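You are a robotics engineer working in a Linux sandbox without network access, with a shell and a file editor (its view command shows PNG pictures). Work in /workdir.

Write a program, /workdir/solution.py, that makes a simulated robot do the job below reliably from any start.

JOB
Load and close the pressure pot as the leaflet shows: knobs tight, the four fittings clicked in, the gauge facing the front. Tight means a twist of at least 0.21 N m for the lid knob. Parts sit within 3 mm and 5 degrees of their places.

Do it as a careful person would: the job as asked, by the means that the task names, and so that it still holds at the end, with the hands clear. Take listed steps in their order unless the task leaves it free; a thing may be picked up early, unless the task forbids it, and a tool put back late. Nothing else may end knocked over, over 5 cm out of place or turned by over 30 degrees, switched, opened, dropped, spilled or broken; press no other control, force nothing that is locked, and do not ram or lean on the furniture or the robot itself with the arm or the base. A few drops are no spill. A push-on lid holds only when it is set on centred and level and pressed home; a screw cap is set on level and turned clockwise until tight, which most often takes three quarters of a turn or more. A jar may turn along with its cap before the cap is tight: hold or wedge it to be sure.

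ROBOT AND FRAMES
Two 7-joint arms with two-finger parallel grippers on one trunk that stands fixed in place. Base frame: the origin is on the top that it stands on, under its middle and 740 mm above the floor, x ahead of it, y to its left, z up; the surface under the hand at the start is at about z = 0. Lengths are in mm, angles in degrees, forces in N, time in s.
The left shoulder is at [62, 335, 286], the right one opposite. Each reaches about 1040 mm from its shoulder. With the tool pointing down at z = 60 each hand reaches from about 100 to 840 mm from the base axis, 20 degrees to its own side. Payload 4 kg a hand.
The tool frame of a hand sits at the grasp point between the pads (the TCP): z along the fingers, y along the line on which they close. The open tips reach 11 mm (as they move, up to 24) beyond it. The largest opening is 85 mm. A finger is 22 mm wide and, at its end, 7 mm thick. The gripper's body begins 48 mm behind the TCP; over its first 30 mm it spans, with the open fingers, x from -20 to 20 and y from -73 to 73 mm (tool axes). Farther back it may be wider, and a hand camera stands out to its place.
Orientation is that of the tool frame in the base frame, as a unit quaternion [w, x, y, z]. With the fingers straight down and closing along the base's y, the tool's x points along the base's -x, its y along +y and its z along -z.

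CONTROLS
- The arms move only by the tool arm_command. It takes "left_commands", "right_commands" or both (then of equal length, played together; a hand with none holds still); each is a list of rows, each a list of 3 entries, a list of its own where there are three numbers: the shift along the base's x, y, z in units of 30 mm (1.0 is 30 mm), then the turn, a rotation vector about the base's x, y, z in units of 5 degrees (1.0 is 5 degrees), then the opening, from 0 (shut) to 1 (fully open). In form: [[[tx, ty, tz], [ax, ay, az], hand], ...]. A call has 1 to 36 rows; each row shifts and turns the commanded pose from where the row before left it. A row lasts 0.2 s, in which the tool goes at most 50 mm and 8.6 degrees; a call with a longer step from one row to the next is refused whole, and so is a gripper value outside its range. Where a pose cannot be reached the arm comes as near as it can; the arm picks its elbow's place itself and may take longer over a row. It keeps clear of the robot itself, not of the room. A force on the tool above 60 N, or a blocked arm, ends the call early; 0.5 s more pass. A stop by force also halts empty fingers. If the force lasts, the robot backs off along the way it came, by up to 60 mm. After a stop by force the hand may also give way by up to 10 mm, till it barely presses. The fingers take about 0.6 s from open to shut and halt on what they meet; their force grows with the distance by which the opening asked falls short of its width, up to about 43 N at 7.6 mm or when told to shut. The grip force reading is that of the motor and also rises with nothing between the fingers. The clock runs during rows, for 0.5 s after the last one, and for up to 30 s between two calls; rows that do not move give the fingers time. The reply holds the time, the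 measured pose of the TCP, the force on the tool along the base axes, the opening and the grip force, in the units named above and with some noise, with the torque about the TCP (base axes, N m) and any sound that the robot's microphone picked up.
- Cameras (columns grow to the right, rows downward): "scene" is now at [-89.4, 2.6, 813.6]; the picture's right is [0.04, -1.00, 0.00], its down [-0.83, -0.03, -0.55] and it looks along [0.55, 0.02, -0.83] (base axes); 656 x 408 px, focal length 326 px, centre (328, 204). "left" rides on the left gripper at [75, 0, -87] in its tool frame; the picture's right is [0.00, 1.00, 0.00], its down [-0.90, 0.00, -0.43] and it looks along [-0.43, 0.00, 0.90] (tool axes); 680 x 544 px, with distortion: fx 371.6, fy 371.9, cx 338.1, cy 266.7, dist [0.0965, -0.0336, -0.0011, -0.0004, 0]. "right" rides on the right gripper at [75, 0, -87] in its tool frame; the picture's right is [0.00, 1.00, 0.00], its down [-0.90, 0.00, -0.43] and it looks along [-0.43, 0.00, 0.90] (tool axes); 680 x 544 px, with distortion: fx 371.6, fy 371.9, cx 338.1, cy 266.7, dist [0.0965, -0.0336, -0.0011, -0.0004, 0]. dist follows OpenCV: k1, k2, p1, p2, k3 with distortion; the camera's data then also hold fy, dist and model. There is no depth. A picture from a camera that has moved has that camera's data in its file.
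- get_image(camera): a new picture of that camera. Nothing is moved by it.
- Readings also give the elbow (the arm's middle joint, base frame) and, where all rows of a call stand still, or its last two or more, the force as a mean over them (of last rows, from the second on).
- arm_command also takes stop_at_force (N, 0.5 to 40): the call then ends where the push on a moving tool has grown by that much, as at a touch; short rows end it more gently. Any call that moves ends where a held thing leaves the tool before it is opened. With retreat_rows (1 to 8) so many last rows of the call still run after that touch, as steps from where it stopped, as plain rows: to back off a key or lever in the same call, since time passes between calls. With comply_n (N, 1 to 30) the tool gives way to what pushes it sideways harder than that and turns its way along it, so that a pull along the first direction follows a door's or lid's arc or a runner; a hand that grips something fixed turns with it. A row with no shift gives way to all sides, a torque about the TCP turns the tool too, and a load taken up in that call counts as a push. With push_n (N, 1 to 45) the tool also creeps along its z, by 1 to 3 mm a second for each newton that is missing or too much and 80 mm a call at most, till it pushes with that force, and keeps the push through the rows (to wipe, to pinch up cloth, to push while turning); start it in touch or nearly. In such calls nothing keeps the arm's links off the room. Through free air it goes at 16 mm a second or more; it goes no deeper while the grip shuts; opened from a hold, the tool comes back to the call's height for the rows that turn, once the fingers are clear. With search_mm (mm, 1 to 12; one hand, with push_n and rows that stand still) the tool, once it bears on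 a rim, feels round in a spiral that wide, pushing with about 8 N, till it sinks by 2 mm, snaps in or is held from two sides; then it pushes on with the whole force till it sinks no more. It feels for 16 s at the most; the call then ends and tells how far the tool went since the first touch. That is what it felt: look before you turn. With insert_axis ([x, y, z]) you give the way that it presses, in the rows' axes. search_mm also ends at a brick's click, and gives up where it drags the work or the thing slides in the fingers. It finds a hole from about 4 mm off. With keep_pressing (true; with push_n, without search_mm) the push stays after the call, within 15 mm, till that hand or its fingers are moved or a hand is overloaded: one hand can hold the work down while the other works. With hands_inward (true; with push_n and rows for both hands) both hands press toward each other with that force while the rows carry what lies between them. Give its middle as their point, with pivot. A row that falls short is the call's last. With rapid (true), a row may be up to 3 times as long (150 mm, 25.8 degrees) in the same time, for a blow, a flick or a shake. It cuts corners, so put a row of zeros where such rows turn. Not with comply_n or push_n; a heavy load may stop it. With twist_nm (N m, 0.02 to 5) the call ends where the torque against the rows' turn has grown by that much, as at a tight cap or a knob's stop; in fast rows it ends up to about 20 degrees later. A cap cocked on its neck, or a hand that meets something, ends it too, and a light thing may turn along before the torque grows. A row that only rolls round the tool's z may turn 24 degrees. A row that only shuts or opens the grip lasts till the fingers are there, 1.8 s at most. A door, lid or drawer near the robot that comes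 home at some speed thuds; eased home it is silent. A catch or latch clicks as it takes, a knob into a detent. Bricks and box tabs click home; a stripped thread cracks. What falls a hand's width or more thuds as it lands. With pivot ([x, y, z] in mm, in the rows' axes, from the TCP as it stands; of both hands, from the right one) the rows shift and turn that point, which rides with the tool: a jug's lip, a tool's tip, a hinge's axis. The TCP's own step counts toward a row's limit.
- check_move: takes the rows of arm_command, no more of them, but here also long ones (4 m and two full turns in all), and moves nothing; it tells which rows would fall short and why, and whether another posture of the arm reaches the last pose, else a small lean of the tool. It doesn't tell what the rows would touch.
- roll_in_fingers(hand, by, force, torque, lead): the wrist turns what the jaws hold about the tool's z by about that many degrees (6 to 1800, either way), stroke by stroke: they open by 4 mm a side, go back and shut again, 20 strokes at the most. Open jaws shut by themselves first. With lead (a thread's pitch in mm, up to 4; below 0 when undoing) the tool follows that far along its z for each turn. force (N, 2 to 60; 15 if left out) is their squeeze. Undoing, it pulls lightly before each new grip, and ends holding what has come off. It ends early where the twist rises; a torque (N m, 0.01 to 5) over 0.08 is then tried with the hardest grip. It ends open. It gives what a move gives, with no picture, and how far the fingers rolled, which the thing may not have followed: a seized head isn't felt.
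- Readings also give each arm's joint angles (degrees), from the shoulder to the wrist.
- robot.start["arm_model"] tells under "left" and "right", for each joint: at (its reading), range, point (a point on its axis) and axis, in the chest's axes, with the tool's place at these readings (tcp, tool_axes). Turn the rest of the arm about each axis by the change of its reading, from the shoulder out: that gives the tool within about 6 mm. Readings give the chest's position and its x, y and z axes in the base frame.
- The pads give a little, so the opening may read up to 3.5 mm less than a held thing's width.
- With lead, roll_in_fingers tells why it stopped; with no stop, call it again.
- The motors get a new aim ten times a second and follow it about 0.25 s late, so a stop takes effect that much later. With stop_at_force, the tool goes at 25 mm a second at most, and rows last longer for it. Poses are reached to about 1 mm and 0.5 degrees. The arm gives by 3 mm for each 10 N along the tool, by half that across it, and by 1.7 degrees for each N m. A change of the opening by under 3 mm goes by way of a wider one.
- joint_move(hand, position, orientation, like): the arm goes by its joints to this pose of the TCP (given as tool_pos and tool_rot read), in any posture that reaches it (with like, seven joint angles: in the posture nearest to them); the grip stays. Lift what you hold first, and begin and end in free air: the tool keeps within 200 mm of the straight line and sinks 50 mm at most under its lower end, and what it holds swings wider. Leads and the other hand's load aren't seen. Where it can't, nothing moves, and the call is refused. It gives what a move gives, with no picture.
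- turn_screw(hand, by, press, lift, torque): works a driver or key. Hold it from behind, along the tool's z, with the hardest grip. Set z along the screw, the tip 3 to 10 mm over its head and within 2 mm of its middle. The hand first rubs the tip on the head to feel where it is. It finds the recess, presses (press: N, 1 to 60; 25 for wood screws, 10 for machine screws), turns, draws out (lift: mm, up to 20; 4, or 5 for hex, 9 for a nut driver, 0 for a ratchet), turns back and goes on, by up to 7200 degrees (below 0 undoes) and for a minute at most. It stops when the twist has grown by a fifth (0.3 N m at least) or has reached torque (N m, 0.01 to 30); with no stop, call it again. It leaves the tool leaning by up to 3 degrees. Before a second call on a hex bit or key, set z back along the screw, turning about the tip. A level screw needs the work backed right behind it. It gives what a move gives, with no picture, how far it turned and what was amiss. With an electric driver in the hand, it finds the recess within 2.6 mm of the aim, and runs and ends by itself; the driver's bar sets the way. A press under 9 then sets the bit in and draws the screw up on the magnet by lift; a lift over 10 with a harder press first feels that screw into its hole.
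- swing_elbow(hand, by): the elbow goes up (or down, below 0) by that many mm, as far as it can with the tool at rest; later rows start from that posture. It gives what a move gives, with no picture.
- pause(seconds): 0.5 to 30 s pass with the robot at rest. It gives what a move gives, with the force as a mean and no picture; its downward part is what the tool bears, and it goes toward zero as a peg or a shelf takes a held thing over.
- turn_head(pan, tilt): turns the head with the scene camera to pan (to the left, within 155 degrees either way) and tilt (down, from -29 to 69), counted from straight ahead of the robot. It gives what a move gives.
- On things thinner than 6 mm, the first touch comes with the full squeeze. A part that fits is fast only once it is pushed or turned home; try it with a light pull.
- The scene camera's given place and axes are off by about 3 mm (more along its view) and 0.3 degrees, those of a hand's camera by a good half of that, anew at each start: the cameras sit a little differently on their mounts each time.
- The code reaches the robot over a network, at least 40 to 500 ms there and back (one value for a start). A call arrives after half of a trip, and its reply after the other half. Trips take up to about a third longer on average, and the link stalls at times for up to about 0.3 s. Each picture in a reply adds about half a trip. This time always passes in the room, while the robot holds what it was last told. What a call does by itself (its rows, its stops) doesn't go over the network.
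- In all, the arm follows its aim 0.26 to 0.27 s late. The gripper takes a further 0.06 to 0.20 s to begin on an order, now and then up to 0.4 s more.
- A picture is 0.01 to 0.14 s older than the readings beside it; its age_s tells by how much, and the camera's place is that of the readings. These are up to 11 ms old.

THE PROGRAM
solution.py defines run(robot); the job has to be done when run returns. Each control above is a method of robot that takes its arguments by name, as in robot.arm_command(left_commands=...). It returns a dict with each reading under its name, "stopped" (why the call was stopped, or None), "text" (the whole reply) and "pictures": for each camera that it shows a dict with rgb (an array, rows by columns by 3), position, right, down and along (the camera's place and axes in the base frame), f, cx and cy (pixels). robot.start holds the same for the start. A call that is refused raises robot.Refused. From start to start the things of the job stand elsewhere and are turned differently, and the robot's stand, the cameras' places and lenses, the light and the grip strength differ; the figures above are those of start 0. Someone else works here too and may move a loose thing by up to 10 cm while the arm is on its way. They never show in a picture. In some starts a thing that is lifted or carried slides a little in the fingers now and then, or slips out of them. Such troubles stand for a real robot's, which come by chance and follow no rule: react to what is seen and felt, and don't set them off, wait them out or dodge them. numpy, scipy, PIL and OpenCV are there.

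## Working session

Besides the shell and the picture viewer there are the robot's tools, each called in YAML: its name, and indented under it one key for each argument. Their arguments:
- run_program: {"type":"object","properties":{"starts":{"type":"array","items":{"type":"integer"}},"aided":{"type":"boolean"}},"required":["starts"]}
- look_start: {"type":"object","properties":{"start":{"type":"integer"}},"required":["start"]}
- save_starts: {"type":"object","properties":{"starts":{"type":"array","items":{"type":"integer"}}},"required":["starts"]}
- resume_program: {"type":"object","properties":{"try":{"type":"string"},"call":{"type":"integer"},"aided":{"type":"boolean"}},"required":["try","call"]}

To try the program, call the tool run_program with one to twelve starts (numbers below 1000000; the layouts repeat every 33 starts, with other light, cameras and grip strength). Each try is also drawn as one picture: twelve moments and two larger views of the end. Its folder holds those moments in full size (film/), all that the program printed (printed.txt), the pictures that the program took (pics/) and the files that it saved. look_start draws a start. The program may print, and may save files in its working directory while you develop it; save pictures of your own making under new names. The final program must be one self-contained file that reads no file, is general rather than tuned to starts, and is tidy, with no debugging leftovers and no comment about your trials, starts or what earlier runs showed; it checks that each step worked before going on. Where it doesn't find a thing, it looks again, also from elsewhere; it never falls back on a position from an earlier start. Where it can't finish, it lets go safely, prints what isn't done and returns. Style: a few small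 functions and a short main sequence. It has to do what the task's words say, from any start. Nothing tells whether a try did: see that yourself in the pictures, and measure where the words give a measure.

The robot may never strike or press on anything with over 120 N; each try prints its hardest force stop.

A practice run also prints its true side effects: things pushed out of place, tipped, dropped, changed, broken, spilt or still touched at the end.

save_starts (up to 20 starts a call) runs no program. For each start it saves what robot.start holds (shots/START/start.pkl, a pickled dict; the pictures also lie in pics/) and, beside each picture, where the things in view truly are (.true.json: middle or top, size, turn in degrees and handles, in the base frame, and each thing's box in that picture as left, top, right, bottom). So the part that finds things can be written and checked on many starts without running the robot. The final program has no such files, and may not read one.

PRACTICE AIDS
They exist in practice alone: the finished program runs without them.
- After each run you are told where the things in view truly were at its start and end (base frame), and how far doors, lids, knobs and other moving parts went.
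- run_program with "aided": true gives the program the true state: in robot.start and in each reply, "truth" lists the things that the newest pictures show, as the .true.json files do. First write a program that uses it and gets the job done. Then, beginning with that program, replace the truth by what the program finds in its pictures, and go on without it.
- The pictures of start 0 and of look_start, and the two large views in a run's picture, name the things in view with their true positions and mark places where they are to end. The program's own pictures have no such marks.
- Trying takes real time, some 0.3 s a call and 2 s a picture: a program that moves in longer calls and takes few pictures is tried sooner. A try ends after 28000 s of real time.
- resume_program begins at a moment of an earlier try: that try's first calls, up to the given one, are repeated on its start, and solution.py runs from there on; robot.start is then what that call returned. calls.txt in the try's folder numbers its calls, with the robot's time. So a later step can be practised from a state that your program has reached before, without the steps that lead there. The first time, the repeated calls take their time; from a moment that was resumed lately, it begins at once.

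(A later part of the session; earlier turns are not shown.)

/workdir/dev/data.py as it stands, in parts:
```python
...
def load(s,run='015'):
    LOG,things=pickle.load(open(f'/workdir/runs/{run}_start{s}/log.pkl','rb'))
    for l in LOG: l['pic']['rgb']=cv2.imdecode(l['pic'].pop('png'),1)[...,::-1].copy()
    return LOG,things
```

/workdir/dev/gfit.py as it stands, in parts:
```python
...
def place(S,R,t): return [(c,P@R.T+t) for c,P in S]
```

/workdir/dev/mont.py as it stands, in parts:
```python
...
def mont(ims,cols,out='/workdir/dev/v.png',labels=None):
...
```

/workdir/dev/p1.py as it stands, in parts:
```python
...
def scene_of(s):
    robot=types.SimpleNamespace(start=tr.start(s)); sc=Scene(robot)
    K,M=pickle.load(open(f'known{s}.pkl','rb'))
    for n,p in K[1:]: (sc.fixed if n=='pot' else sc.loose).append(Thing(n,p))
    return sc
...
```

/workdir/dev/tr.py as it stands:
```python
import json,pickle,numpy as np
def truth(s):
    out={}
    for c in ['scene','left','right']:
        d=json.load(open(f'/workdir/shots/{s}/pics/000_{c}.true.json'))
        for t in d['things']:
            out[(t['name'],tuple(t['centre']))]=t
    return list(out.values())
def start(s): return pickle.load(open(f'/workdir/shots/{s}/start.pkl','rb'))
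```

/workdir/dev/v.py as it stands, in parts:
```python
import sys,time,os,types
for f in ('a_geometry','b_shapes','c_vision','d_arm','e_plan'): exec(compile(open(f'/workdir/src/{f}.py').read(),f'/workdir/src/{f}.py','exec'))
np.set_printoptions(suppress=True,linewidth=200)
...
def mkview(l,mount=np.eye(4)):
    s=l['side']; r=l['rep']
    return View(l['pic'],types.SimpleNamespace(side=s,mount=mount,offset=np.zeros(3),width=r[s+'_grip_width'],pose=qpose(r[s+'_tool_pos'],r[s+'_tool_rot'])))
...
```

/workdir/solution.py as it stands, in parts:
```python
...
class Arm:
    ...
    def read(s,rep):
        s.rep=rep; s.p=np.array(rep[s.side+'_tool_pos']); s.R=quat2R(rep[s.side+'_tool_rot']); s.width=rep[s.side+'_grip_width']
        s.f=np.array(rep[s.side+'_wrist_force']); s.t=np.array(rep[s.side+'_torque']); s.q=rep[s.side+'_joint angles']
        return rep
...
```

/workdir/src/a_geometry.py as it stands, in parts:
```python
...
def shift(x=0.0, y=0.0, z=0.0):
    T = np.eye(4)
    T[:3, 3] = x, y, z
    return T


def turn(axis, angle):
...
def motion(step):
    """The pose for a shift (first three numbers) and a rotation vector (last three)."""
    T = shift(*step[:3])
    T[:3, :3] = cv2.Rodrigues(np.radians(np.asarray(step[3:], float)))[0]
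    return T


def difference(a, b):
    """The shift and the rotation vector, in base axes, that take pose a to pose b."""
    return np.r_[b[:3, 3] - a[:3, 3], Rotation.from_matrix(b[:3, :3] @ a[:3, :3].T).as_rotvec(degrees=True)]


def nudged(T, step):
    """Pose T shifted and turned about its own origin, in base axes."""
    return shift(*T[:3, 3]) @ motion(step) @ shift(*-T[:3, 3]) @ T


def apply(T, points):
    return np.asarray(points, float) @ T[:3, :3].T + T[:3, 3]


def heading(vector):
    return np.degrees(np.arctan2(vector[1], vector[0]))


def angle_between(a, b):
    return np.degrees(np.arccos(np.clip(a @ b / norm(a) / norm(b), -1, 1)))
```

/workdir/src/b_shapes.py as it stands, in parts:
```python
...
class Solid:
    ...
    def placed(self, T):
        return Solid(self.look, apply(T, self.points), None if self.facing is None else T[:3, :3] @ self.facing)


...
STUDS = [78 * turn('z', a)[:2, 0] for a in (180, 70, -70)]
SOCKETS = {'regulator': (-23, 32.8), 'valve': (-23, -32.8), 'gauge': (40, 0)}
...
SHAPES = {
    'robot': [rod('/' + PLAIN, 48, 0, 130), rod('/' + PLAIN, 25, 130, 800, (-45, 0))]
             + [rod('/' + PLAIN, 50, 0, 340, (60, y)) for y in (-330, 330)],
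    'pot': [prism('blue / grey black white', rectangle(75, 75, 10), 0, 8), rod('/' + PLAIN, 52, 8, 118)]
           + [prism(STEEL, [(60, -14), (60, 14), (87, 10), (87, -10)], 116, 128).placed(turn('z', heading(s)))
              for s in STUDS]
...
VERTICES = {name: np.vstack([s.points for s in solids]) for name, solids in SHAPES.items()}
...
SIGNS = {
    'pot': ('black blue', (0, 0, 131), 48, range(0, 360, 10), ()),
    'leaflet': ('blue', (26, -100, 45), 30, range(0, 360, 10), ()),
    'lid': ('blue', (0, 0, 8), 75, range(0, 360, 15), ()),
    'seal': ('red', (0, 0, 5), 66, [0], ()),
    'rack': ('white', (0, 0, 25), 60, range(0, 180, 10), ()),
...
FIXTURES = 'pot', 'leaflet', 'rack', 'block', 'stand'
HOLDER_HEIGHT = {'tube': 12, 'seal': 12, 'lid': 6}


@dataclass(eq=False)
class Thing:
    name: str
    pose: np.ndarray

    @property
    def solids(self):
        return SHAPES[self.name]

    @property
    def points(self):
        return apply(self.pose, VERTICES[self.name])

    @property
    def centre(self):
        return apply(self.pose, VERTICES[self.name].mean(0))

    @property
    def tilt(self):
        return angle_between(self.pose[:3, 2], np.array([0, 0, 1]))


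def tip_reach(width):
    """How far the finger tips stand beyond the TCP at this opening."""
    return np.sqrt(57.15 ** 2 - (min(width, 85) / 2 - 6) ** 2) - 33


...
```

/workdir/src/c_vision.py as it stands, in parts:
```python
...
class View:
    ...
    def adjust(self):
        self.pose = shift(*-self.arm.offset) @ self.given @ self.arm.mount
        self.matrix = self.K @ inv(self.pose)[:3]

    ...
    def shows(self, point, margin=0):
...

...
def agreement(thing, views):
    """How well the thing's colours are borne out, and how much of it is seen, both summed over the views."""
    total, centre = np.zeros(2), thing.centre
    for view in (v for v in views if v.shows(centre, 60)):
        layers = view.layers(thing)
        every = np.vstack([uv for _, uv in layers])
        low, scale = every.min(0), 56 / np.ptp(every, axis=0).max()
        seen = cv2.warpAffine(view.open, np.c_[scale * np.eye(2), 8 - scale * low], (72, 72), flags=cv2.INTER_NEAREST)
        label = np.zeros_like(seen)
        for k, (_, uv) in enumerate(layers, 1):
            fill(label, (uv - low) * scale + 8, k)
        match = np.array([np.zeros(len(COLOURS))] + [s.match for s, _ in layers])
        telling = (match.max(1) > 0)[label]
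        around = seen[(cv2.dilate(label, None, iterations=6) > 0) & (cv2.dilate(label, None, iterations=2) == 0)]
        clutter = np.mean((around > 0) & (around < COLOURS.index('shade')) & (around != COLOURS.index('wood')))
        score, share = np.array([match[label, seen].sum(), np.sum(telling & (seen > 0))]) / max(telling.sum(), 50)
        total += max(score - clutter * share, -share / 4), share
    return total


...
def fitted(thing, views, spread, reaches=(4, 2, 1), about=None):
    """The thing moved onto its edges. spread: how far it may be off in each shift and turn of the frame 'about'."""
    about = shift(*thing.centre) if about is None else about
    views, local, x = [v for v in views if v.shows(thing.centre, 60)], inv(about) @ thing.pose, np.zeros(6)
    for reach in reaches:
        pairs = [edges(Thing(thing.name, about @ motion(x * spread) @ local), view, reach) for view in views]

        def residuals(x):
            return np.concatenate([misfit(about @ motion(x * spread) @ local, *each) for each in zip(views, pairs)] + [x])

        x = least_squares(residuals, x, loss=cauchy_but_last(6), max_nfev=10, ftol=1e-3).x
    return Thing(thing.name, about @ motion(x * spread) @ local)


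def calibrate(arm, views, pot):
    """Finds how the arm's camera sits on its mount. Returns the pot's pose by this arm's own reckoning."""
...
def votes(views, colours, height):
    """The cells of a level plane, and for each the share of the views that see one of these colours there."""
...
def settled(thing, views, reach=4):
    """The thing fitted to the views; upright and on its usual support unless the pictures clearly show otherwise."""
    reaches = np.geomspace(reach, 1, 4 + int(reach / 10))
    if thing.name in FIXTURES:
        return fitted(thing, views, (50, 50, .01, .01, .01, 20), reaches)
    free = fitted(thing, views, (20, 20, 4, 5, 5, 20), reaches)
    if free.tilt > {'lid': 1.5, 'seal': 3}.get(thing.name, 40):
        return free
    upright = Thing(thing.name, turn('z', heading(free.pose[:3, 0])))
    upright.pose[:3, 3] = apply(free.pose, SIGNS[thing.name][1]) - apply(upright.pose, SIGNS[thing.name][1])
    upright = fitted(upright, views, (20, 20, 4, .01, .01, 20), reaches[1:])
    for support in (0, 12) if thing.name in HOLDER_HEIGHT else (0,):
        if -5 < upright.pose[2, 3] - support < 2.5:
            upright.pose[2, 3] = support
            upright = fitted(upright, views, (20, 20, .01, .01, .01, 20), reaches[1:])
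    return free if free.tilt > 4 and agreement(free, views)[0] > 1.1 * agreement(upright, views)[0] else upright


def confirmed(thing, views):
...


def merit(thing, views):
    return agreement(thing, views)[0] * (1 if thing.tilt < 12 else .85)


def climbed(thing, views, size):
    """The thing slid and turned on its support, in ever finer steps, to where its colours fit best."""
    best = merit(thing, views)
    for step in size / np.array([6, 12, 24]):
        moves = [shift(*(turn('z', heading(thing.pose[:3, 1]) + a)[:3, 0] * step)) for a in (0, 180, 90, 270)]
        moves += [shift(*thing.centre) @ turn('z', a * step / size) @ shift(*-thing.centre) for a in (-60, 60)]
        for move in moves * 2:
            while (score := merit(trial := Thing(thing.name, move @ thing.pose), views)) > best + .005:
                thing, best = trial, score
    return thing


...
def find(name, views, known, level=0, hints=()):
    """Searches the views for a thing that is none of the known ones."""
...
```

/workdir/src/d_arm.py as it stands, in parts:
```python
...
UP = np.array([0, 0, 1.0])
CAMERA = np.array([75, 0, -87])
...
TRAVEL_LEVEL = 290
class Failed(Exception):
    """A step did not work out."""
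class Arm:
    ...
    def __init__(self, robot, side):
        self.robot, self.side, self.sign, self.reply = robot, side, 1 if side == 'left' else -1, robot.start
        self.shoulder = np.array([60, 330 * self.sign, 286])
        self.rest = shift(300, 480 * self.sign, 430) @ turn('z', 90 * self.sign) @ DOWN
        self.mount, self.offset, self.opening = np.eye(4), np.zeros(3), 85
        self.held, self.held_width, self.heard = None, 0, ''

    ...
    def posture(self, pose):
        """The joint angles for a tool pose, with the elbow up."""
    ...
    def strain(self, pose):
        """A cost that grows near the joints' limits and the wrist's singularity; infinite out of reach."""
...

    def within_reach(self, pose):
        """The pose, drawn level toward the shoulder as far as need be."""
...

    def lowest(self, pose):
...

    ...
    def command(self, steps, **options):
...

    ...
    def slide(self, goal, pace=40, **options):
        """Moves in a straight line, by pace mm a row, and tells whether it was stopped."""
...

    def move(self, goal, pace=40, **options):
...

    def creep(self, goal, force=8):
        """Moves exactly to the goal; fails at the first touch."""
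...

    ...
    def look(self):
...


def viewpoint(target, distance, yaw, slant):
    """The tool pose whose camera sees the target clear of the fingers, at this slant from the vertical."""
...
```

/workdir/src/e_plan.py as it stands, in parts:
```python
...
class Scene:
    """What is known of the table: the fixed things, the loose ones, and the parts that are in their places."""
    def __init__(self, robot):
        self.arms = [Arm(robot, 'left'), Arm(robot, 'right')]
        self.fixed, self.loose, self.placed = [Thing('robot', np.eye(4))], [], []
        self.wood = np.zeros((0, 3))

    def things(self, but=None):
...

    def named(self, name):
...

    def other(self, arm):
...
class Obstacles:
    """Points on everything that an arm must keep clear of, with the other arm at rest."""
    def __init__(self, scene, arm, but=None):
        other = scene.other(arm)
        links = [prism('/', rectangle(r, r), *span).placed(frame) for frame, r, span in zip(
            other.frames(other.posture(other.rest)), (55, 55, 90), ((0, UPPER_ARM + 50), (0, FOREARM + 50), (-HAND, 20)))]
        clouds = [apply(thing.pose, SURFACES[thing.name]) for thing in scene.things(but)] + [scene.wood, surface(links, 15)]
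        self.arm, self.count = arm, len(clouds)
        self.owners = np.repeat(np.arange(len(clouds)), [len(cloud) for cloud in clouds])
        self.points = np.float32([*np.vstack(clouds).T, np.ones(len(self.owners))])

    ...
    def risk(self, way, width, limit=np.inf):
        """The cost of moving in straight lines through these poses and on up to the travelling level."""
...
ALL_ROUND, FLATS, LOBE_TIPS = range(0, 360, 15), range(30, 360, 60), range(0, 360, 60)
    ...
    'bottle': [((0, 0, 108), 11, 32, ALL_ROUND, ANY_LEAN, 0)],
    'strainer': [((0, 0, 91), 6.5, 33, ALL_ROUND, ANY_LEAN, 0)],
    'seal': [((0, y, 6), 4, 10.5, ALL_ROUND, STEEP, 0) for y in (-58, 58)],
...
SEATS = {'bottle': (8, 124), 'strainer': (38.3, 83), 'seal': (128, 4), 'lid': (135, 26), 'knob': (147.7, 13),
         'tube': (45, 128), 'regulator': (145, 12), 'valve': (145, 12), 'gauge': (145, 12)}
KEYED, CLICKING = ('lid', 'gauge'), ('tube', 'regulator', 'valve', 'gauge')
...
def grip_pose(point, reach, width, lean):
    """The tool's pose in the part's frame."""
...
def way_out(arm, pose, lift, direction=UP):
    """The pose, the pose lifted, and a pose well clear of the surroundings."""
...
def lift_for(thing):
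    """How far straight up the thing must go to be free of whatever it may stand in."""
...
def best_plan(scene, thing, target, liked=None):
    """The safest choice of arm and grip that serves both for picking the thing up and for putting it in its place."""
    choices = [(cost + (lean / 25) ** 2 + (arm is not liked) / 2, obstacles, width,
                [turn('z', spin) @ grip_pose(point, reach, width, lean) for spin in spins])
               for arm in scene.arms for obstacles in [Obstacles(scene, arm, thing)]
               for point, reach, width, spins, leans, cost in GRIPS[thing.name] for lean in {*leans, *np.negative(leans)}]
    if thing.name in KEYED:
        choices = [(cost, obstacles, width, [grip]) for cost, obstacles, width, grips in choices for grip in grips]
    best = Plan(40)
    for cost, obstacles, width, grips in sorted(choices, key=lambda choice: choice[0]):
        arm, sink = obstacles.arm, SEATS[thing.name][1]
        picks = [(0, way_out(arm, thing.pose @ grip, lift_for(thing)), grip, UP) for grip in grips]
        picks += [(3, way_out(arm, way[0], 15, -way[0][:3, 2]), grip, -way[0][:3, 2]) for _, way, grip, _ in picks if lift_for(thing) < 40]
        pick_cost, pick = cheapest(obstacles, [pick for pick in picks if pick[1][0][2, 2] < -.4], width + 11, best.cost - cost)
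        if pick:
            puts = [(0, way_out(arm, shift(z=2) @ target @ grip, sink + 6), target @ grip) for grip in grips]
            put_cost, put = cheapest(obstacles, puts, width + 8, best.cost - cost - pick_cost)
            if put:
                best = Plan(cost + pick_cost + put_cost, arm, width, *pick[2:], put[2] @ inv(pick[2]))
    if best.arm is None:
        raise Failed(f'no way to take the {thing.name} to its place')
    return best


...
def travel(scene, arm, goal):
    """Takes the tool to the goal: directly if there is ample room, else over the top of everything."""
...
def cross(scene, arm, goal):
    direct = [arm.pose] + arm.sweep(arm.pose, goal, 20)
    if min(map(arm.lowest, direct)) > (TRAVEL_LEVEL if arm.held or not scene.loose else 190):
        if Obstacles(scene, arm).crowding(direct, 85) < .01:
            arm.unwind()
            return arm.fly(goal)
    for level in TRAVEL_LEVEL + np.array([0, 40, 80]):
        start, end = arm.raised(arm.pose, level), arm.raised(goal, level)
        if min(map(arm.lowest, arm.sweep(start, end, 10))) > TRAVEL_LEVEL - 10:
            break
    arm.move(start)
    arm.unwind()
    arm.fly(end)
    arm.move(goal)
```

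```bash
cd /workdir; cat > src/f_job.py <<'E'
# ---------------------------------------------------------------- finding things

STOCK = 'leaflet lid seal rack block bottle stand strainer tube regulator valve gauge knob knob knob'.split()
OVERVIEW = ((400, 400), 40), ((620, 100), 20), ((480, 250), 90), ((250, 80), 170), ((280, 330), 250)


def overview(scene, swing=0):
    """Views of the whole table from high up, by both hands."""
    views = []
    for arm in scene.arms:
        for (x, y), yaw in OVERVIEW:
            pose = viewpoint((x, y * arm.sign, 0), 520, yaw * arm.sign + swing, 20)
            if arm.strain(pose) < np.inf:
                travel(scene, arm, pose)
                views.append(arm.look())
    return views


def look_at(scene, arm, target, distance, count, views=()):
    """Adds views of the target from free and different sides, till there are so many."""
    views, obstacles, options = list(views), Obstacles(scene, arm), []
    higher = obstacles.points[:3, obstacles.points[2] > target[2] + 25].T - target
    for yaw, slant in itertools.product(range(0, 360, 30), (22, 35, 48)):
        pose = viewpoint(target, distance, yaw, slant)
        if arm.lowest(pose) > scene.headroom - 20 and (cost := obstacles.risk([pose], 85, 3)) < 3:
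            ray = (apply(pose, CAMERA) - target) / distance
            hidden = np.any((norm(np.cross(higher, ray), axis=1) < 18) & (higher @ ray < distance))
            options.append((cost + 3 * hidden + abs(slant - 38) / 50, ray, pose))

    def total(option):
        cost, ray, pose = option
        likeness = sum(max(0, 1 - angle_between(ray, view.pose[:3, 3] - target) / 65) for view in views)
        return cost + 4 * likeness + np.abs(arm.posture(pose) - arm.posture(arm.pose)).max() / 200

    while options and len(views) < count:
        travel(scene, arm, options.pop(np.argmin([total(option) for option in options]))[2])
        views.append(arm.look())
    return views


def take_stock(scene):
    """Finds the pot, calibrates both hands on it, and finds everything else."""
    views = overview(scene)
    pot = find('pot', views, scene.things()) or find('pot', views := views + overview(scene, 30), scene.things())
    if pot is None:
        raise Failed('the pot is not to be seen')
    poses = {}
    for arm in reversed(scene.arms):
        views += look_at(scene, arm, apply(pot.pose, (0, 0, 110)), 315, 3)
        poses[arm] = calibrate(arm, [view for view in views if view.arm is arm and view.shows(pot.centre)], pot)
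    pot.pose = nudged(pot.pose, np.mean([difference(pot.pose, pose) for pose in poses.values()], 0) * [1, 1, 0, 0, 0, 1])
    for arm, pose in poses.items():
        arm.offset = difference(pot.pose, pose)[:3]
    for view in views:
        view.adjust()
    scene.fixed.append(pot)
    update(scene, views)


def update(scene, views, levels=(0,)):
    """Forgets loose things that the views refute, and searches them for whatever is missing."""
    for thing in list(scene.loose):
        if not thing.sunk and any(view.shows(thing.centre) for view in views):
            discount(scene, thing, views)
            if refuted(thing, views, .15):
                scene.loose.remove(thing)
    for level in levels:
        for k, name in enumerate(STOCK):
            if [thing.name for thing in scene.things()].count(name) <= STOCK[:k].count(name):
                if thing := find(name, views, scene.things(), level):
                    scene.loose.append(thing)
    for view in views:
        view.discount(scene.things())
    cells, share = votes(views, 'wood', 12)
    scene.wood = cells[share > .6]


def discount(scene, thing, views):
    for view in views:
        view.discount([] if thing.sunk else scene.things(but=thing))


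def refit(scene, thing, views):
    discount(scene, thing, views)
    return fitted(thing, views, (3, 3, 3, 2, 2, 8), (4, 3, 2, 1)) if thing.sunk else settled(thing, views)


def locate(scene, name, target):
    """Finds a loose part and looks at it closely. Returns it, the views and the arm that took them."""
    for swing in (0, 30, -30, 60, 15):
        if not any(thing.name == name for thing in scene.loose):
            update(scene, overview(scene, swing), (0, 13, 143))
        if guess := next((thing for thing in scene.loose if thing.name == name), None):
            arm = (best_plan(scene, guess, target, scene.busy) or scene).busy
            views = look_at(scene, arm, guess.centre, 300, 2 if guess.tilt < 20 else 3)
            scene.loose.remove(guess)
            thing = refit(scene, guess, views) if guess.sunk else find(name, views, scene.things(), hints=[guess])
            if thing and confirmed(thing, views):
                scene.loose.append(thing)
                update(scene, views)
                if norm(thing.centre - guess.centre) < 50 and thing in scene.loose:
                    return thing, views, arm
    raise Failed(f'the {name} is not to be found')


# ---------------------------------------------------------------- picking and placing

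def pick(scene, thing, plan, views):
    """Checks from just above that the thing is still there, grips it and lifts it clear."""
    arm = plan.arm
    arm.grip(plan.width + 11)
    travel(scene, arm, way_out(arm, thing.pose @ plan.grip, 15, plan.retreat)[2])
    discount(scene, thing, last := [arm.look()])
    now = fitted(thing, last, (5, 5, .01, .01, .01, 5), (5, 3, 2, 1))
    if refuted(now, last) or norm(now.centre - thing.centre) > 3.5:
        raise Failed(f'the {thing.name} has moved')
    thing.pose = refit(scene, thing, views + last).pose
    grasp, lifted, clear = way_out(arm, thing.pose @ plan.grip, 15, plan.retreat)
    try:
        arm.move(clear)
        arm.move(lifted, 5, stop_at_force=8)
        arm.creep(grasp)
        arm.grip(0)
        if abs(arm.width - plan.width) > 3.5:
            raise Failed(f'the fingers did not close on the {thing.name}')
    except Failed:
        let_go(arm, plan.width + 11, plan.retreat)
        raise
    arm.held, arm.held_width = Thing(thing.name, inv(plan.grip)), arm.width
    arm.held_seen = in_hand(arm, arm.held.pose)
    for pose in way_out(arm, grasp, lift_for(thing), plan.retreat)[1:]:
        arm.move(pose, 12)


def let_go(arm, opening, direction=UP):
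    arm.grip(opening)
    for pose in way_out(arm, arm.pose, 15, direction)[1:]:
        arm.slide(pose, 15)


def in_hand(arm, expected):
    """The pose, in the tool's frame, that the hand's camera gives for the held part. It can only slide between the pads."""
    pads = arm.pose @ shift(z=tip_reach(arm.width) - 8)
    seen = fitted(Thing(arm.held.name, arm.pose @ expected), [arm.look()], (4, .3, 4, .3, 6, .3), (6, 4, 2, 1, 1), pads)
    return inv(arm.pose) @ seen.pose


def follow_slide(arm):
    """Takes into account how the held part has slid since it was last seen."""
    now = in_hand(arm, arm.held_seen)
    if np.abs(difference(arm.held_seen, now)).max() > 1:
        arm.held.pose, arm.held_seen = now @ inv(arm.held_seen) @ arm.held.pose, now


def seat(scene, arm, target):
    """Lowers the held part into its place and feels for the way in. It stays in the hand."""
    name = arm.held.name

    def above(height):
        return arm.within_reach(shift(z=height) @ target @ inv(arm.held.pose))

    def height():
        return (arm.pose @ arm.held.pose)[2, 3] - target[2, 3]

    def home():
        return 'snap' in arm.heard if name in CLICKING else height() < 2.5

    free = SEATS[name][1] + 6
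    travel(scene, arm, above(free + 45))
    for _ in range(3):
        follow_slide(arm)
        arm.move(above(free + 15))
        arm.slide(above(free), 5, stop_at_force=6)
        arm.move(above(max(height(), free)))
        arm.heard = ''
        arm.slide(above(-4), 4, stop_at_force=6)
        before = np.inf
        while not home() and height() < before - 2:
            before = height()
            arm.command(np.zeros((4, 6)), push_n=18, search_mm=4, insert_axis=[0, 0, -1])
        if home():
            return
        arm.move(shift(z=free + 45 - height()) @ arm.pose, 10)
    raise Failed(f'the {name} does not go into its place')


def put_back(scene, arm, thing):
    """Sets the held part down where it was taken from."""
    with contextlib.suppress(Failed):
        spot = thing.pose @ inv(arm.held.pose)
        travel(scene, arm, way_out(arm, spot, lift_for(thing))[2])
        arm.slide(shift(z=-3) @ spot, 5, stop_at_force=5)
    let_go(arm, arm.width + 10)


def inspect(scene, arm, thing, target):
    """Looks at a part that has been put in. Updates its pose and tells whether it sits in its place."""
    views = look_at(scene, arm, thing.centre, 250, 2, [arm.look()])
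    thing.pose = refit(scene, thing, views).pose
    thing.sunk = confirmed(thing, views)
    offset = difference(target, thing.pose)
    turned = norm(offset[3:]) if thing.name in KEYED else thing.tilt
    return thing.sunk and norm(offset[:2]) < 2.5 and abs(offset[2]) < 3 and turned < 4.5


def install(scene, name, spot=(0, 0)):
    """Fetches a part and puts it in its place, trying afresh after any mishap."""
    base = scene.named('lid' if name in CLICKING else 'bottle' if name == 'strainer' else 'pot')
    target = shift(*apply(base.pose, (*spot, 0))[:2], SEATS[name][0]) @ turn('z', heading(scene.named('pot').pose[:3, 0]))
    for _ in range(6):
        thing, views, arm = locate(scene, name, target)
        try:
            if not (plan := best_plan(scene, thing, target, arm)):
                raise Failed(f'there is no safe grip on the {name}')
            arm = plan.busy
            pick(scene, thing, plan, views)
            seat(scene, arm, plan.target)
            thing.pose, thing.sunk = plan.target, True
            let_go(arm, arm.width + 9)
            if not inspect(scene, arm, thing, plan.target):
                raise Failed(f'the {name} does not sit right')
            scene.loose.remove(thing)
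            return scene.placed.append(thing)
        except Failed as trouble:
            print(f'{trouble}; trying again')
            if arm.held:
                put_back(scene, arm, thing)
    raise Failed(f'the {name} could not be put in')


# ---------------------------------------------------------------- the knobs

TIGHT, PITCH, STROKE = .34, 1.25, 240


def screw(arm, angle, pace, **options):
    """Turns the tool clockwise by pace degrees a row, following the thread. Tells whether it was stopped."""
    return arm.command([(0, 0, -pace * PITCH / 360, 0, 0, -pace)] * max(1, round(angle / pace)), **options)


def run_down(arm):
    """Spins the gripped knob down to just above the lid."""
    for _ in range(5):
        if screw(arm, STROKE, 20, twist_nm=.25):
            return
        arm.grip(46)
        arm.command([(0, 0, 0, 0, 0, STROKE / 12)] * 12)
        arm.grip(0)
    screw(arm, 180, 6, twist_nm=.25)


def nip_up(arm):
    """Turns the gripped knob for at most a stroke, till it is tight. Tells whether it was tight already."""
    start = arm.pose
    for _ in range(12):
        arm.command([(0, 0, 0, 0, 0, -1)] * 2 + [np.zeros(6)] * 3)
        turned = (20 - heading((inv(start) @ arm.pose)[:2, 0] * [1, -1])) % 360 - 20
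        if arm.twist > TIGHT or turned > STROKE - 10:
            break
        if arm.twist < .1:
            screw(arm, STROKE - 5 - turned, 2.5, twist_nm=.2)
    return arm.twist > TIGHT and turned < 12


def work_knob(scene, knob, action):
    """Grips a knob on its stud from above, with the wrist wound back for a full stroke, and does the action."""
    stud = min((apply(scene.named('pot').pose, (*s, knob.pose[2, 3])) for s in STUDS), key=lambda p: norm(p - knob.centre))
    grip = grip_pose((0, 0, 16), 5, 31.5, 0)
    poses = [shift(*stud) @ turn('z', heading(knob.pose[:3, 0]) + spin) @ grip for spin in FLATS]
    _, arm, pose = min(((abs(arm.posture(pose)[6] * arm.sign + STROKE / 2) / 10 + (arm is not scene.busy)
                         + arm.strain(pose @ turn('z', STROKE / 2)), arm, pose) for arm in scene.arms for pose in poses),
                       key=lambda choice: choice[0])
    arm.grip(46)
    travel(scene, arm, shift(z=30) @ pose)
    arm.creep(pose)
    arm.grip(0)
    result = action(arm)
    knob.pose = arm.pose @ inv(grip) @ turn('z', FLATS[0])
    let_go(arm, 46)
    return result


def tighten_knobs(scene):
    """Runs all knobs down, then tightens them in rounds till each holds the twist without turning."""
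    knobs = [thing for thing in scene.placed if thing.name == 'knob']
    for knob in knobs:
        work_knob(scene, knob, run_down)
    if not any(all([work_knob(scene, knob, nip_up) for knob in knobs]) for _ in range(8)):
        raise Failed('the knobs do not get tight')
    lid = scene.named('lid')
    if not inspect(scene, scene.busy, lid, lid.pose):
        raise Failed('the lid does not sit right')


# ---------------------------------------------------------------- the job

def run(robot):
    scene = Scene(robot)
    steps = [('finding the parts', take_stock)]
    steps += [(name, install, name) for name in ('bottle', 'strainer', 'seal', 'lid')]
    steps += [('knob', install, 'knob', stud) for stud in STUDS] + [('tightening the knobs', tighten_knobs)]
    steps += [('tube', install, 'tube')] + [(name, install, name, socket) for name, socket in SOCKETS.items()]
    try:
        while steps:
            _, step, *arguments = steps[0]
            step(scene, *arguments)
            del steps[0]
    except (Failed, robot.Refused) as trouble:
        print(f'Stopped: {trouble}. Not done:', ', '.join(title for title, *_ in steps))
    with contextlib.suppress(Failed, robot.Refused):
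        scene.busy.grip(scene.busy.width + 10)
        cross(scene, scene.busy, scene.busy.rest)
E
python3 - <<'E'
import re
p='/workdir/src/f_job.py'; s=open(p).read()
s=s.replace("""            arm = (best_plan(scene, guess, target, scene.busy) or scene).busy
""","""            plan = best_plan(scene, guess, target, scene.busy)
            arm = plan.arm if plan else min(scene.arms, key=lambda arm: norm(arm.shoulder - guess.centre))
""").replace("arm = plan.busy","arm = plan.arm")
s=s.replace("(20 - heading((inv(start) @ arm.pose)[:2, 0] * [1, -1])) % 360 - 20","(heading((inv(start) @ arm.pose)[:2, 0]) + 20) % 360 - 20")
open(p,'w').write(s)
p='/workdir/src/e_plan.py'; s=open(p).read()
s=s.replace("""        self.wood = np.zeros((0, 3))
""","""        self.wood, self.busy = np.zeros((0, 3)), self.arms[1]

    @property
    def headroom(self):
        \"\"\"How low an empty hand may fly: over anything that someone may have moved, or that is not yet known.\"\"\"
        return 190 if self.named('leaflet') else TRAVEL_LEVEL
""")
s=s.replace("""    if best.arm is None:
        raise Failed(f'no way to take the {thing.name} to its place')
    return best
""","""    return best if best.arm else None
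""")
s=s.replace("""    other = scene.other(arm)
    if norm(difference(other.pose, other.rest)[:3]) > 20:
        cross(scene, other, other.rest)
    cross(scene, arm, goal)
""","""    if arm is not scene.busy:
        cross(scene, scene.busy, scene.busy.rest)
    scene.busy = arm
    cross(scene, arm, goal)
""")
s=s.replace("(TRAVEL_LEVEL if arm.held or not scene.loose else 190)","(TRAVEL_LEVEL if arm.held else scene.headroom)")
open(p,'w').write(s)
p='/workdir/src/d_arm.py'; s=open(p).read()
s=s.replace("self.held, self.held_width, self.heard = None, 0, ''","self.held, self.held_seen, self.held_width, self.heard = None, None, 0, ''")
open(p,'w').write(s)
p='/workdir/src/b_shapes.py'; s=open(p).read()
s=s.replace("""    pose: np.ndarray

    @property
    def solids(self):
        return SHAPES[self.name]
""","""    pose: np.ndarray
    sunk: bool = False

    def at(self, pose):
        return Thing(self.name, pose, self.sunk)

    @property
    def solids(self):
        return SHAPES[self.name][HIDDEN_WHEN_SUNK.get(self.name, 0) * self.sunk:]
""")
s=s.replace("return apply(self.pose, VERTICES[self.name].mean(0))","return apply(self.pose, np.vstack([solid.points for solid in self.solids]).mean(0))")
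s=s.replace("""'lid': 6}
""","""'lid': 6}
HIDDEN_WHEN_SUNK = {'bottle': 2, 'strainer': 1, 'tube': 1, 'regulator': 1, 'valve': 1, 'gauge': 1}
""")
s=s.replace("""class Thing:
""","""class Thing:
    \"\"\"A thing at a pose. It is sunk once it has been put in or on the pot.\"\"\"
""")
open(p,'w').write(s)
p='/workdir/src/c_vision.py'; s=open(p).read()
s=s.replace("Thing(thing.name, about @ motion(x * spread) @ local)","thing.at(about @ motion(x * spread) @ local)")
s=s.replace("Thing(thing.name, turn('z', heading(free.pose[:3, 0])))","thing.at(turn('z', heading(free.pose[:3, 0])))")
s=s.replace("Thing(thing.name, move @ thing.pose)","thing.at(move @ thing.pose)")
s=s.replace("max(score - clutter * share, -share / 4)","max(score - clutter * share * (not thing.sunk), -share / 4)")
s=s.replace("""    if free.tilt > {'lid': 1.5, 'seal': 3}.get(thing.name, 40):
        return free
""","""    if free.tilt > 40 and len(SIGNS[thing.name][3]) == 1:
        return thing.at(shift(*free.pose[:3, 3]) @ turn('z', heading(free.pose[:3, 2])) @ turn('y', free.tilt))
    if free.tilt > {'lid': 1.5, 'seal': 3}.get(thing.name, 40):
        return free
""")
s=s.replace("""def merit(""","""def refuted(thing, views, share=.3):
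    score, seen = agreement(thing, views)
    return seen > .4 * min(len(views), 2) and score < share * seen


def merit(""")
open(p,'w').write(s)
E
cat > dev/tail.py <<'E'


# ======== development only
import pickle as _pk, time as _tm, traceback as _tb
np.set_printoptions(suppress=True,linewidth=200,precision=1)
_N={'sealant bottle':'bottle','neck strainer':'strainer','lid seal':'seal','pot lid':'lid','lid knob':'knob','dip tube':'tube','pressure gauge':'gauge','safety valve':'valve','air regulator':'regulator','strainer rack':'block','fittings rack':'rack','tube stand':'stand','leaflet':'leaflet'}
_MID={'bottle':(0,0,56.5),'strainer':(0,0,47.5),'seal':(0,0,3.5),'lid':(-13,0,19),'knob':(0,0,11.5),'tube':(0,0,78),'gauge':(0,0,33.7),'valve':(0,0,24),'regulator':(0,0,26),'block':(0,0,43),'rack':(0,0,12.5),'stand':(0,0,70),'leaflet':(98,0,133)}
_SYM={'lid':360,'knob':60,'gauge':360,'block':90,'rack':180,'leaflet':360}
class _D: t=0; n=0; truth=[]; f=None; log=None; scene=None; ck=None
def _say(*a): print(f'[{_D.n} t{_D.t:.0f}]',*a,file=_D.f,flush=True)
def _err(t):
    m=apply(t.pose,_MID.get(t.name,(0,0,0))); head=f'{t.name}@{m.round().astype(int)} t{t.tilt:.0f}'
    c=[x for x in _D.truth if _N.get(x['name'])==t.name]
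    if not c: return head
    x=min(c,key=lambda x:norm(m-x['centre'])); d=m-x['centre']; S=_SYM.get(t.name)
    dy=(heading(-t.pose[:3,1])+(90 if t.name=='rack' else 0)-x['yaw']+S/2)%S-S/2 if S else 0
    return head+f'/{x["tilt"]} err{d}'+(f' y{dy:.0f}' if S else '')
class _Proxy:
    def __init__(s,r): s.r=r; s.start=r.start; s.Refused=r.Refused; _pk.dump({k:v for k,v in r.start.items() if k!='pictures'},_D.log)
    def __getattr__(s,name):
        def f(**k):
            try: rep=getattr(s.r,name)(**k)
            except s.r.Refused as e:
                _say('REFUSED',name,e,np.round(k.get('like',[]))); _pk.dump((name,k,str(e)),_D.log); raise
            _D.n+=1; _D.t=rep.get('time',_D.t); d=dict(rep)
            if rep.get('pictures'):
                d['pictures']={c:{**{a:b for a,b in p.items() if a!='rgb'},'jpg':cv2.imencode('.png',p['rgb'][...,::-1])[1]} for c,p in rep['pictures'].items()}
                t=rep.get('truth'); _D.truth=(t['things'] if isinstance(t,dict) else t) or []
            _pk.dump((name,k,d),_D.log); _D.log.flush()
            ex=[l[:95] for l in rep['text'].split('\n') if l and not l.startswith(('left_','right_','chest','head ','time','truth','left j','right j','stops so'))]
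            if ex and name!='get_image':
                side=k.get('hand') or ('left' if 'left_commands' in k else 'right')
                _say('  ',{a:b for a,b in k.items() if a in('stop_at_force','twist_nm','push_n')} or name,np.array(rep[side+'_tool_pos']),'f',np.array(rep[side+'_wrist_force']),[l.replace('the force on the tool changed by as much as was asked','touch').replace('the torque grew by the amount asked','twist').split('; the comm')[0] for l in ex])
            return rep
        return f
def _wrap(name,after=None,before=None):
    f=globals()[name]
    def g(*a,**k):
        if before: before(*a)
        try: r=f(*a,**k)
        except Failed as e: _say('FAILED in',name,':',e); raise
        if after: after(r,*a)
        return r
    globals()[name]=g
def _held(arm): return _err(Thing(arm.held.name,arm.pose@arm.held.pose))
def _ag(t,v): a=agreement(t,v); return f'[{a[0]/max(a[1],.01):.2f} {a[1]:.1f}]'
def _keep(scene,*a):
    _D.scene=scene
    _pk.dump(('scene',_D.n,dict(fixed=[(t.name,t.pose,t.sunk) for t in scene.fixed],loose=[(t.name,t.pose,t.sunk) for t in scene.loose],placed=[(t.name,t.pose,t.sunk) for t in scene.placed],arms=[(x.mount,x.offset,x.opening) for x in scene.arms],busy=scene.arms.index(scene.busy),wood=scene.wood)),_D.log); _D.log.flush()
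_wrap('take_stock',lambda r,sc:_say('stock pot',sc.named('pot').pose[:3,3],round(heading(sc.named('pot').pose[:3,0]),1),[a.offset for a in sc.arms],'n',len(sc.loose),'wood',len(sc.wood)))
_wrap('overview',None,lambda *a:_say('overview'))
_wrap('install',None,lambda sc,n,*a:(_keep(sc),_say('=====',n)))
_wrap('tighten_knobs',None,lambda sc:(_keep(sc),_say('===== tighten')))
_wrap('locate',lambda r,sc,*a:(discount(sc,r[0],r[1]),_say('located',_err(r[0]),_ag(r[0],r[1]),r[2].side,'wood',len(sc.wood))))
_wrap('pick',None,lambda sc,t,pl,v:_say('plan',pl.arm.side,f'c{pl.cost:.1f} w{pl.width} lean {angle_between(-(t.pose@pl.grip)[:3,2],UP):.0f}/{np.degrees(np.arcsin(pl.grip[2,0])):.0f}','side' if pl.retreat[2]<.999 else ''))
_wrap('in_hand',lambda r,arm,e:_say('in_hand w',arm.width,'fit',difference(e,r),'nominal',_held(arm),'| fit',_err(Thing(arm.held.name,arm.pose@r)).split(' t')[1]))
_wrap('seat',lambda r,sc,arm,t:_say('seated',difference(t,arm.pose@arm.held.pose)[:3]))
_wrap('inspect',lambda r,sc,arm,t,g:_say('inspect',r,t.sunk,difference(g,t.pose),_err(t)))
_wrap('put_back',None,lambda *a:_say('put back'))
_wrap('nip_up',lambda r,arm:_say('nip',r,'twist',arm.twist,'w',arm.width,'j7',arm.reply[arm.side+'_joint angles'][6]*arm.sign,'z',round(arm.pose[2,3],1)),lambda arm:_say('  grip twist',arm.twist,'w',arm.width,'j7',arm.reply[arm.side+'_joint angles'][6]*arm.sign,'f',arm.reply[arm.side+'_wrist_force']))
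_wrap('run_down',lambda r,arm:_say('run down',arm.side,'w',arm.width,'f',arm.reply[arm.side+'_wrist_force'],'twist',arm.twist))
_run=run
def run(robot):
    _D.f=open('trace.txt','w'); _D.log=open('log.pkl','wb'); t0=_tm.time()
    try: _run(_Proxy(robot))
    except Exception: _say(_tb.format_exc()); raise
    _say('end; cpu',round(_tm.process_time()),'real',round(_tm.time()-t0))
E
cat > dev/build.sh <<'E'
cd /workdir; cat src/[a-f]_*.py > solution.py; [ "$1" = final ] || cat dev/tail.py >> solution.py; python3 -c "import solution" && wc -l solution.py
E
bash dev/build.sh; cd dev; sed -i "s/'d_arm','e_plan')/'d_arm','e_plan','f_job')/" v.py
cat > fake.py <<'E'
# kinematic stand-in: checks the code paths of travel/look_at without the simulator
from v import *
import tr
from p1 import scene_of
sc=scene_of(3)
for arm in sc.arms:
    for sw in (0,30,-30):
        print(arm.side,sw,[round(float(arm.strain(viewpoint((x,y*arm.sign,0),520,yaw*arm.sign+sw,20))),1) for (x,y),yaw in OVERVIEW])
    print(arm.strain(arm.rest),arm.posture(arm.rest).round())
LOG,th=load(8); K,M=pickle.load(open('known8.pkl','rb')); known=[Thing(*k) for k in K]; A=[mkview(l,m) for l,m in zip(LOG,M)]
V=[v for v,l in zip(A,LOG) if l['tag'] in('survey','pot')]; W=[v for v,l in zip(A,LOG) if 'gauge' in l['tag']]
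ims=[]
for X in (V,W):
    for v in X: v.discount(known)
    cells,share=votes(X,'wood',12); ims.append(cv2.resize(np.dstack([np.uint8(share*255)]*2+[np.uint8(share>.6)*255]),None,fx=1.2,fy=1.2))
mont(ims+[cv2.resize(W[0].rgb,None,fx=.65,fy=.65)],3); print([ (t['name'],t['centre'],t['size'],t['yaw']) for t in th if 'rest' in t['name']])
E
python3 fake.py
```

```text
1231 solution.py
left 0 [0.1, 0.3, 0.4, 0.4, 0.3]
left 30 [0.1, inf, 0.8, 0.3, 0.2]
left -30 [inf, inf, 0.2, 0.5, 0.3]
0.22174053342374386 [-32.  -4.   0.  88.   0.  96. 122.]
right 0 [0.1, 0.3, 0.4, 0.4, 0.3]
right 30 [inf, inf, 0.2, 0.5, 0.3]
right -30 [0.1, inf, 0.8, 0.3, 0.2]
0.22174053342374386 [-32.  -4.  -0.  88.   0.  96. 122.]
[('lid rest', [322.0, -136.0, 6.0], [82.0, 100.0, 12.0], -101.0), ('seal rest', [301.0, 319.0, 6.0], [92.0, 124.0, 12.0], -82.0)]
```

View /workdir/dev/v.png

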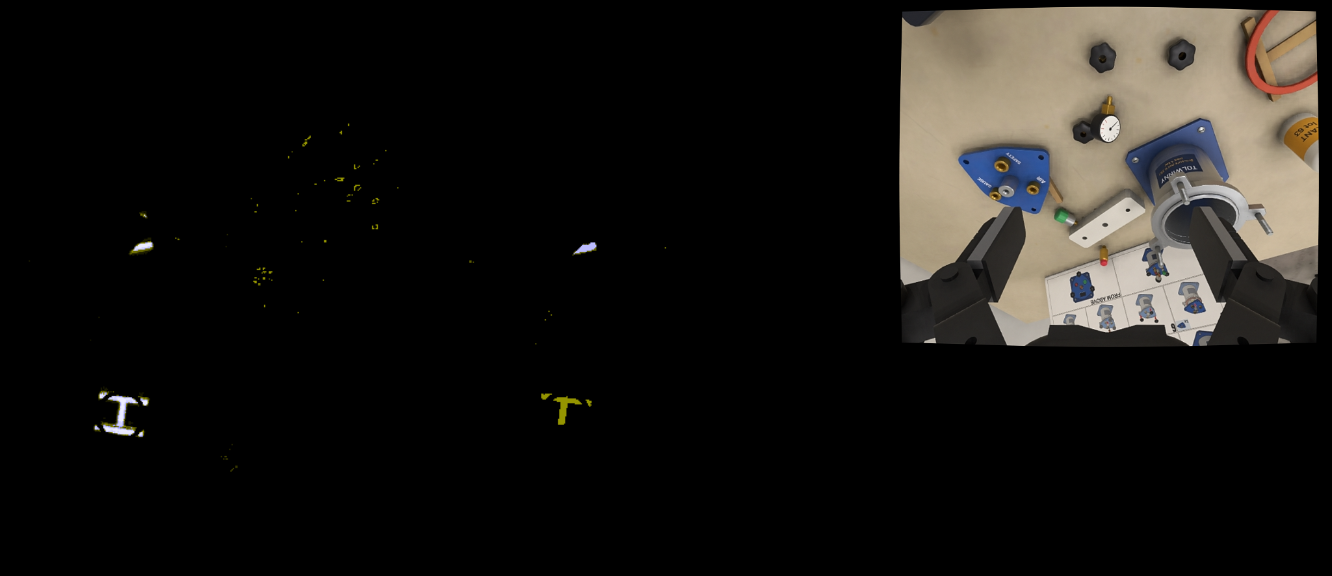

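run_program:
  starts: [0,1]
  aided: true

```text
start 0: the program ran to its end; ended at 852 s after 337 calls; force stops 0; side effects: none; picture: runs/016_start0/film.png
truly, at the start (base frame, mm): sealant bottle middle [627.0, 276.0, 57.0], turned 41.0 degrees; neck strainer middle [353.0, 336.0, 50.0], turned 161.0 degrees; lid seal middle [281.0, 193.0, 16.0], turned -90.0 degrees; pot lid middle [294.0, -287.0, 31.0], turned 178.0 degrees; lid knob middle [255.0, 85.0, 12.0], turned 12.0 degrees; lid knob middle [333.0, -107.0, 12.0], turned 6.0 degrees; lid knob middle [297.0, -28.0, 12.0], turned -56.0 degrees; dip tube middle [456.0, 200.0, 90.0], turned -58.0 degrees; pressure gauge middle [515.0, -150.0, 34.0], turned 129.0 degrees; safety valve middle [536.0, 44.0, 24.0], turned 148.0 degrees; air regulator middle [565.0, -288.0, 26.0], turned -20.0 degrees; fittings rack middle [485.0, -270.0, 13.0], turned -90.0 degrees; lid rest middle [331.0, -274.0, 6.0], turned -120.0 degrees; leaflet middle [697.0, -237.0, 133.0], turned -90.0 degrees; strainer rack middle [396.0, 315.0, 43.0], turned -78.0 degrees; tube stand middle [456.0, 200.0, 70.0], turned -58.0 degrees
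truly, at the end (base frame, mm): lid seal middle [419.0, -30.0, 132.0], turned -39.0 degrees; pot lid middle [407.0, -29.0, 154.0], turned -90.0 degrees; lid knob middle [255.0, 85.0, 12.0], turned 12.0 degrees; lid knob middle [332.0, -107.0, 12.0], turned 6.0 degrees; lid knob middle [265.0, -68.0, 12.0], turned -56.0 degrees; dip tube middle [456.0, 200.0, 90.0], turned -58.0 degrees; pressure gauge middle [515.0, -150.0, 34.0], turned 129.0 degrees; air regulator middle [565.0, -288.0, 26.0], turned -20.0 degrees; strainer rack middle [397.0, 314.0, 43.0], turned -78.0 degrees
the fingers did not close on the seal; trying again
the fingers did not close on the knob; trying again
the fingers did not close on the knob; trying again
the fingers did not close on the knob; trying again
the fingers did not close on the knob; trying again
the fingers did not close on the knob; trying again
the fingers did not close on the knob; trying again
Stopped: the knob could not be put in. Not done: knob, knob, knob, tightening the knobs, tube, regulator, valve, gauge

start 1: the program ran to its end; ended at 211 s after 73 calls; force stops 0; side effects: none; picture: runs/016_start1/film.png
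truly, at the start (base frame, mm): sealant bottle middle [569.0, 335.0, 57.0], turned 175.0 degrees; neck strainer middle [477.0, 203.0, 48.0], turned -151.0 degrees; lid seal middle [339.0, 248.0, 16.0], turned -77.0 degrees; pot lid middle [296.0, -197.0, 30.0], turned 61.0 degrees; lid knob middle [333.0, 123.0, 12.0], turned -104.0 degrees; lid knob middle [267.0, 130.0, 12.0], turned -115.0 degrees; lid knob middle [237.0, 40.0, 12.0], turned 73.0 degrees; dip tube middle [429.0, 407.0, 90.0], turned -70.0 degrees; pressure gauge middle [432.0, -43.0, 34.0], turned 157.0 degrees; safety valve middle [335.0, 45.0, 24.0], turned -158.0 degrees; air regulator middle [542.0, -246.0, 26.0], turned -177.0 degrees; tube stand middle [429.0, 407.0, 70.0], turned -70.0 degrees; strainer rack middle [340.0, 405.0, 43.0], turned -90.0 degrees; seal rest middle [339.0, 248.0, 6.0], turned -77.0 degrees; lid rest middle [309.0, -152.0, 6.0], turned -111.0 degrees; fittings rack middle [485.0, -170.0, 13.0], turned -90.0 degrees
truly, at the end (base frame, mm): sealant bottle middle [569.0, 336.0, 57.0], turned 173.0 degrees; neck strainer middle [477.0, 203.0, 48.0], turned -151.0 degrees; lid seal middle [339.0, 248.0, 16.0], turned -77.0 degrees; pot lid middle [296.0, -197.0, 30.0], turned 61.0 degrees; lid knob middle [333.0, 123.0, 12.0], turned -104.0 degrees; lid knob middle [267.0, 130.0, 12.0], turned -115.0 degrees; lid knob middle [237.0, 40.0, 12.0], turned 73.0 degrees; dip tube middle [429.0, 407.0, 90.0], turned -70.0 degrees; pressure gauge middle [432.0, -43.0, 34.0], turned 157.0 degrees; safety valve middle [335.0, 45.0, 24.0], turned -158.0 degrees; air regulator middle [542.0, -246.0, 26.0], turned -177.0 degrees; strainer rack middle [340.0, 405.0, 43.0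], turned -90.0 degrees; tube stand middle [429.0, 407.0, 70.0], turned -70.0 degrees
the bottle slipped out of the fingers; trying again
Stopped: the left arm was held up. Not done: bottle, strainer, seal, lid, knob, knob, knob, tightening the knobs, tube, regulator, valve, gauge
```

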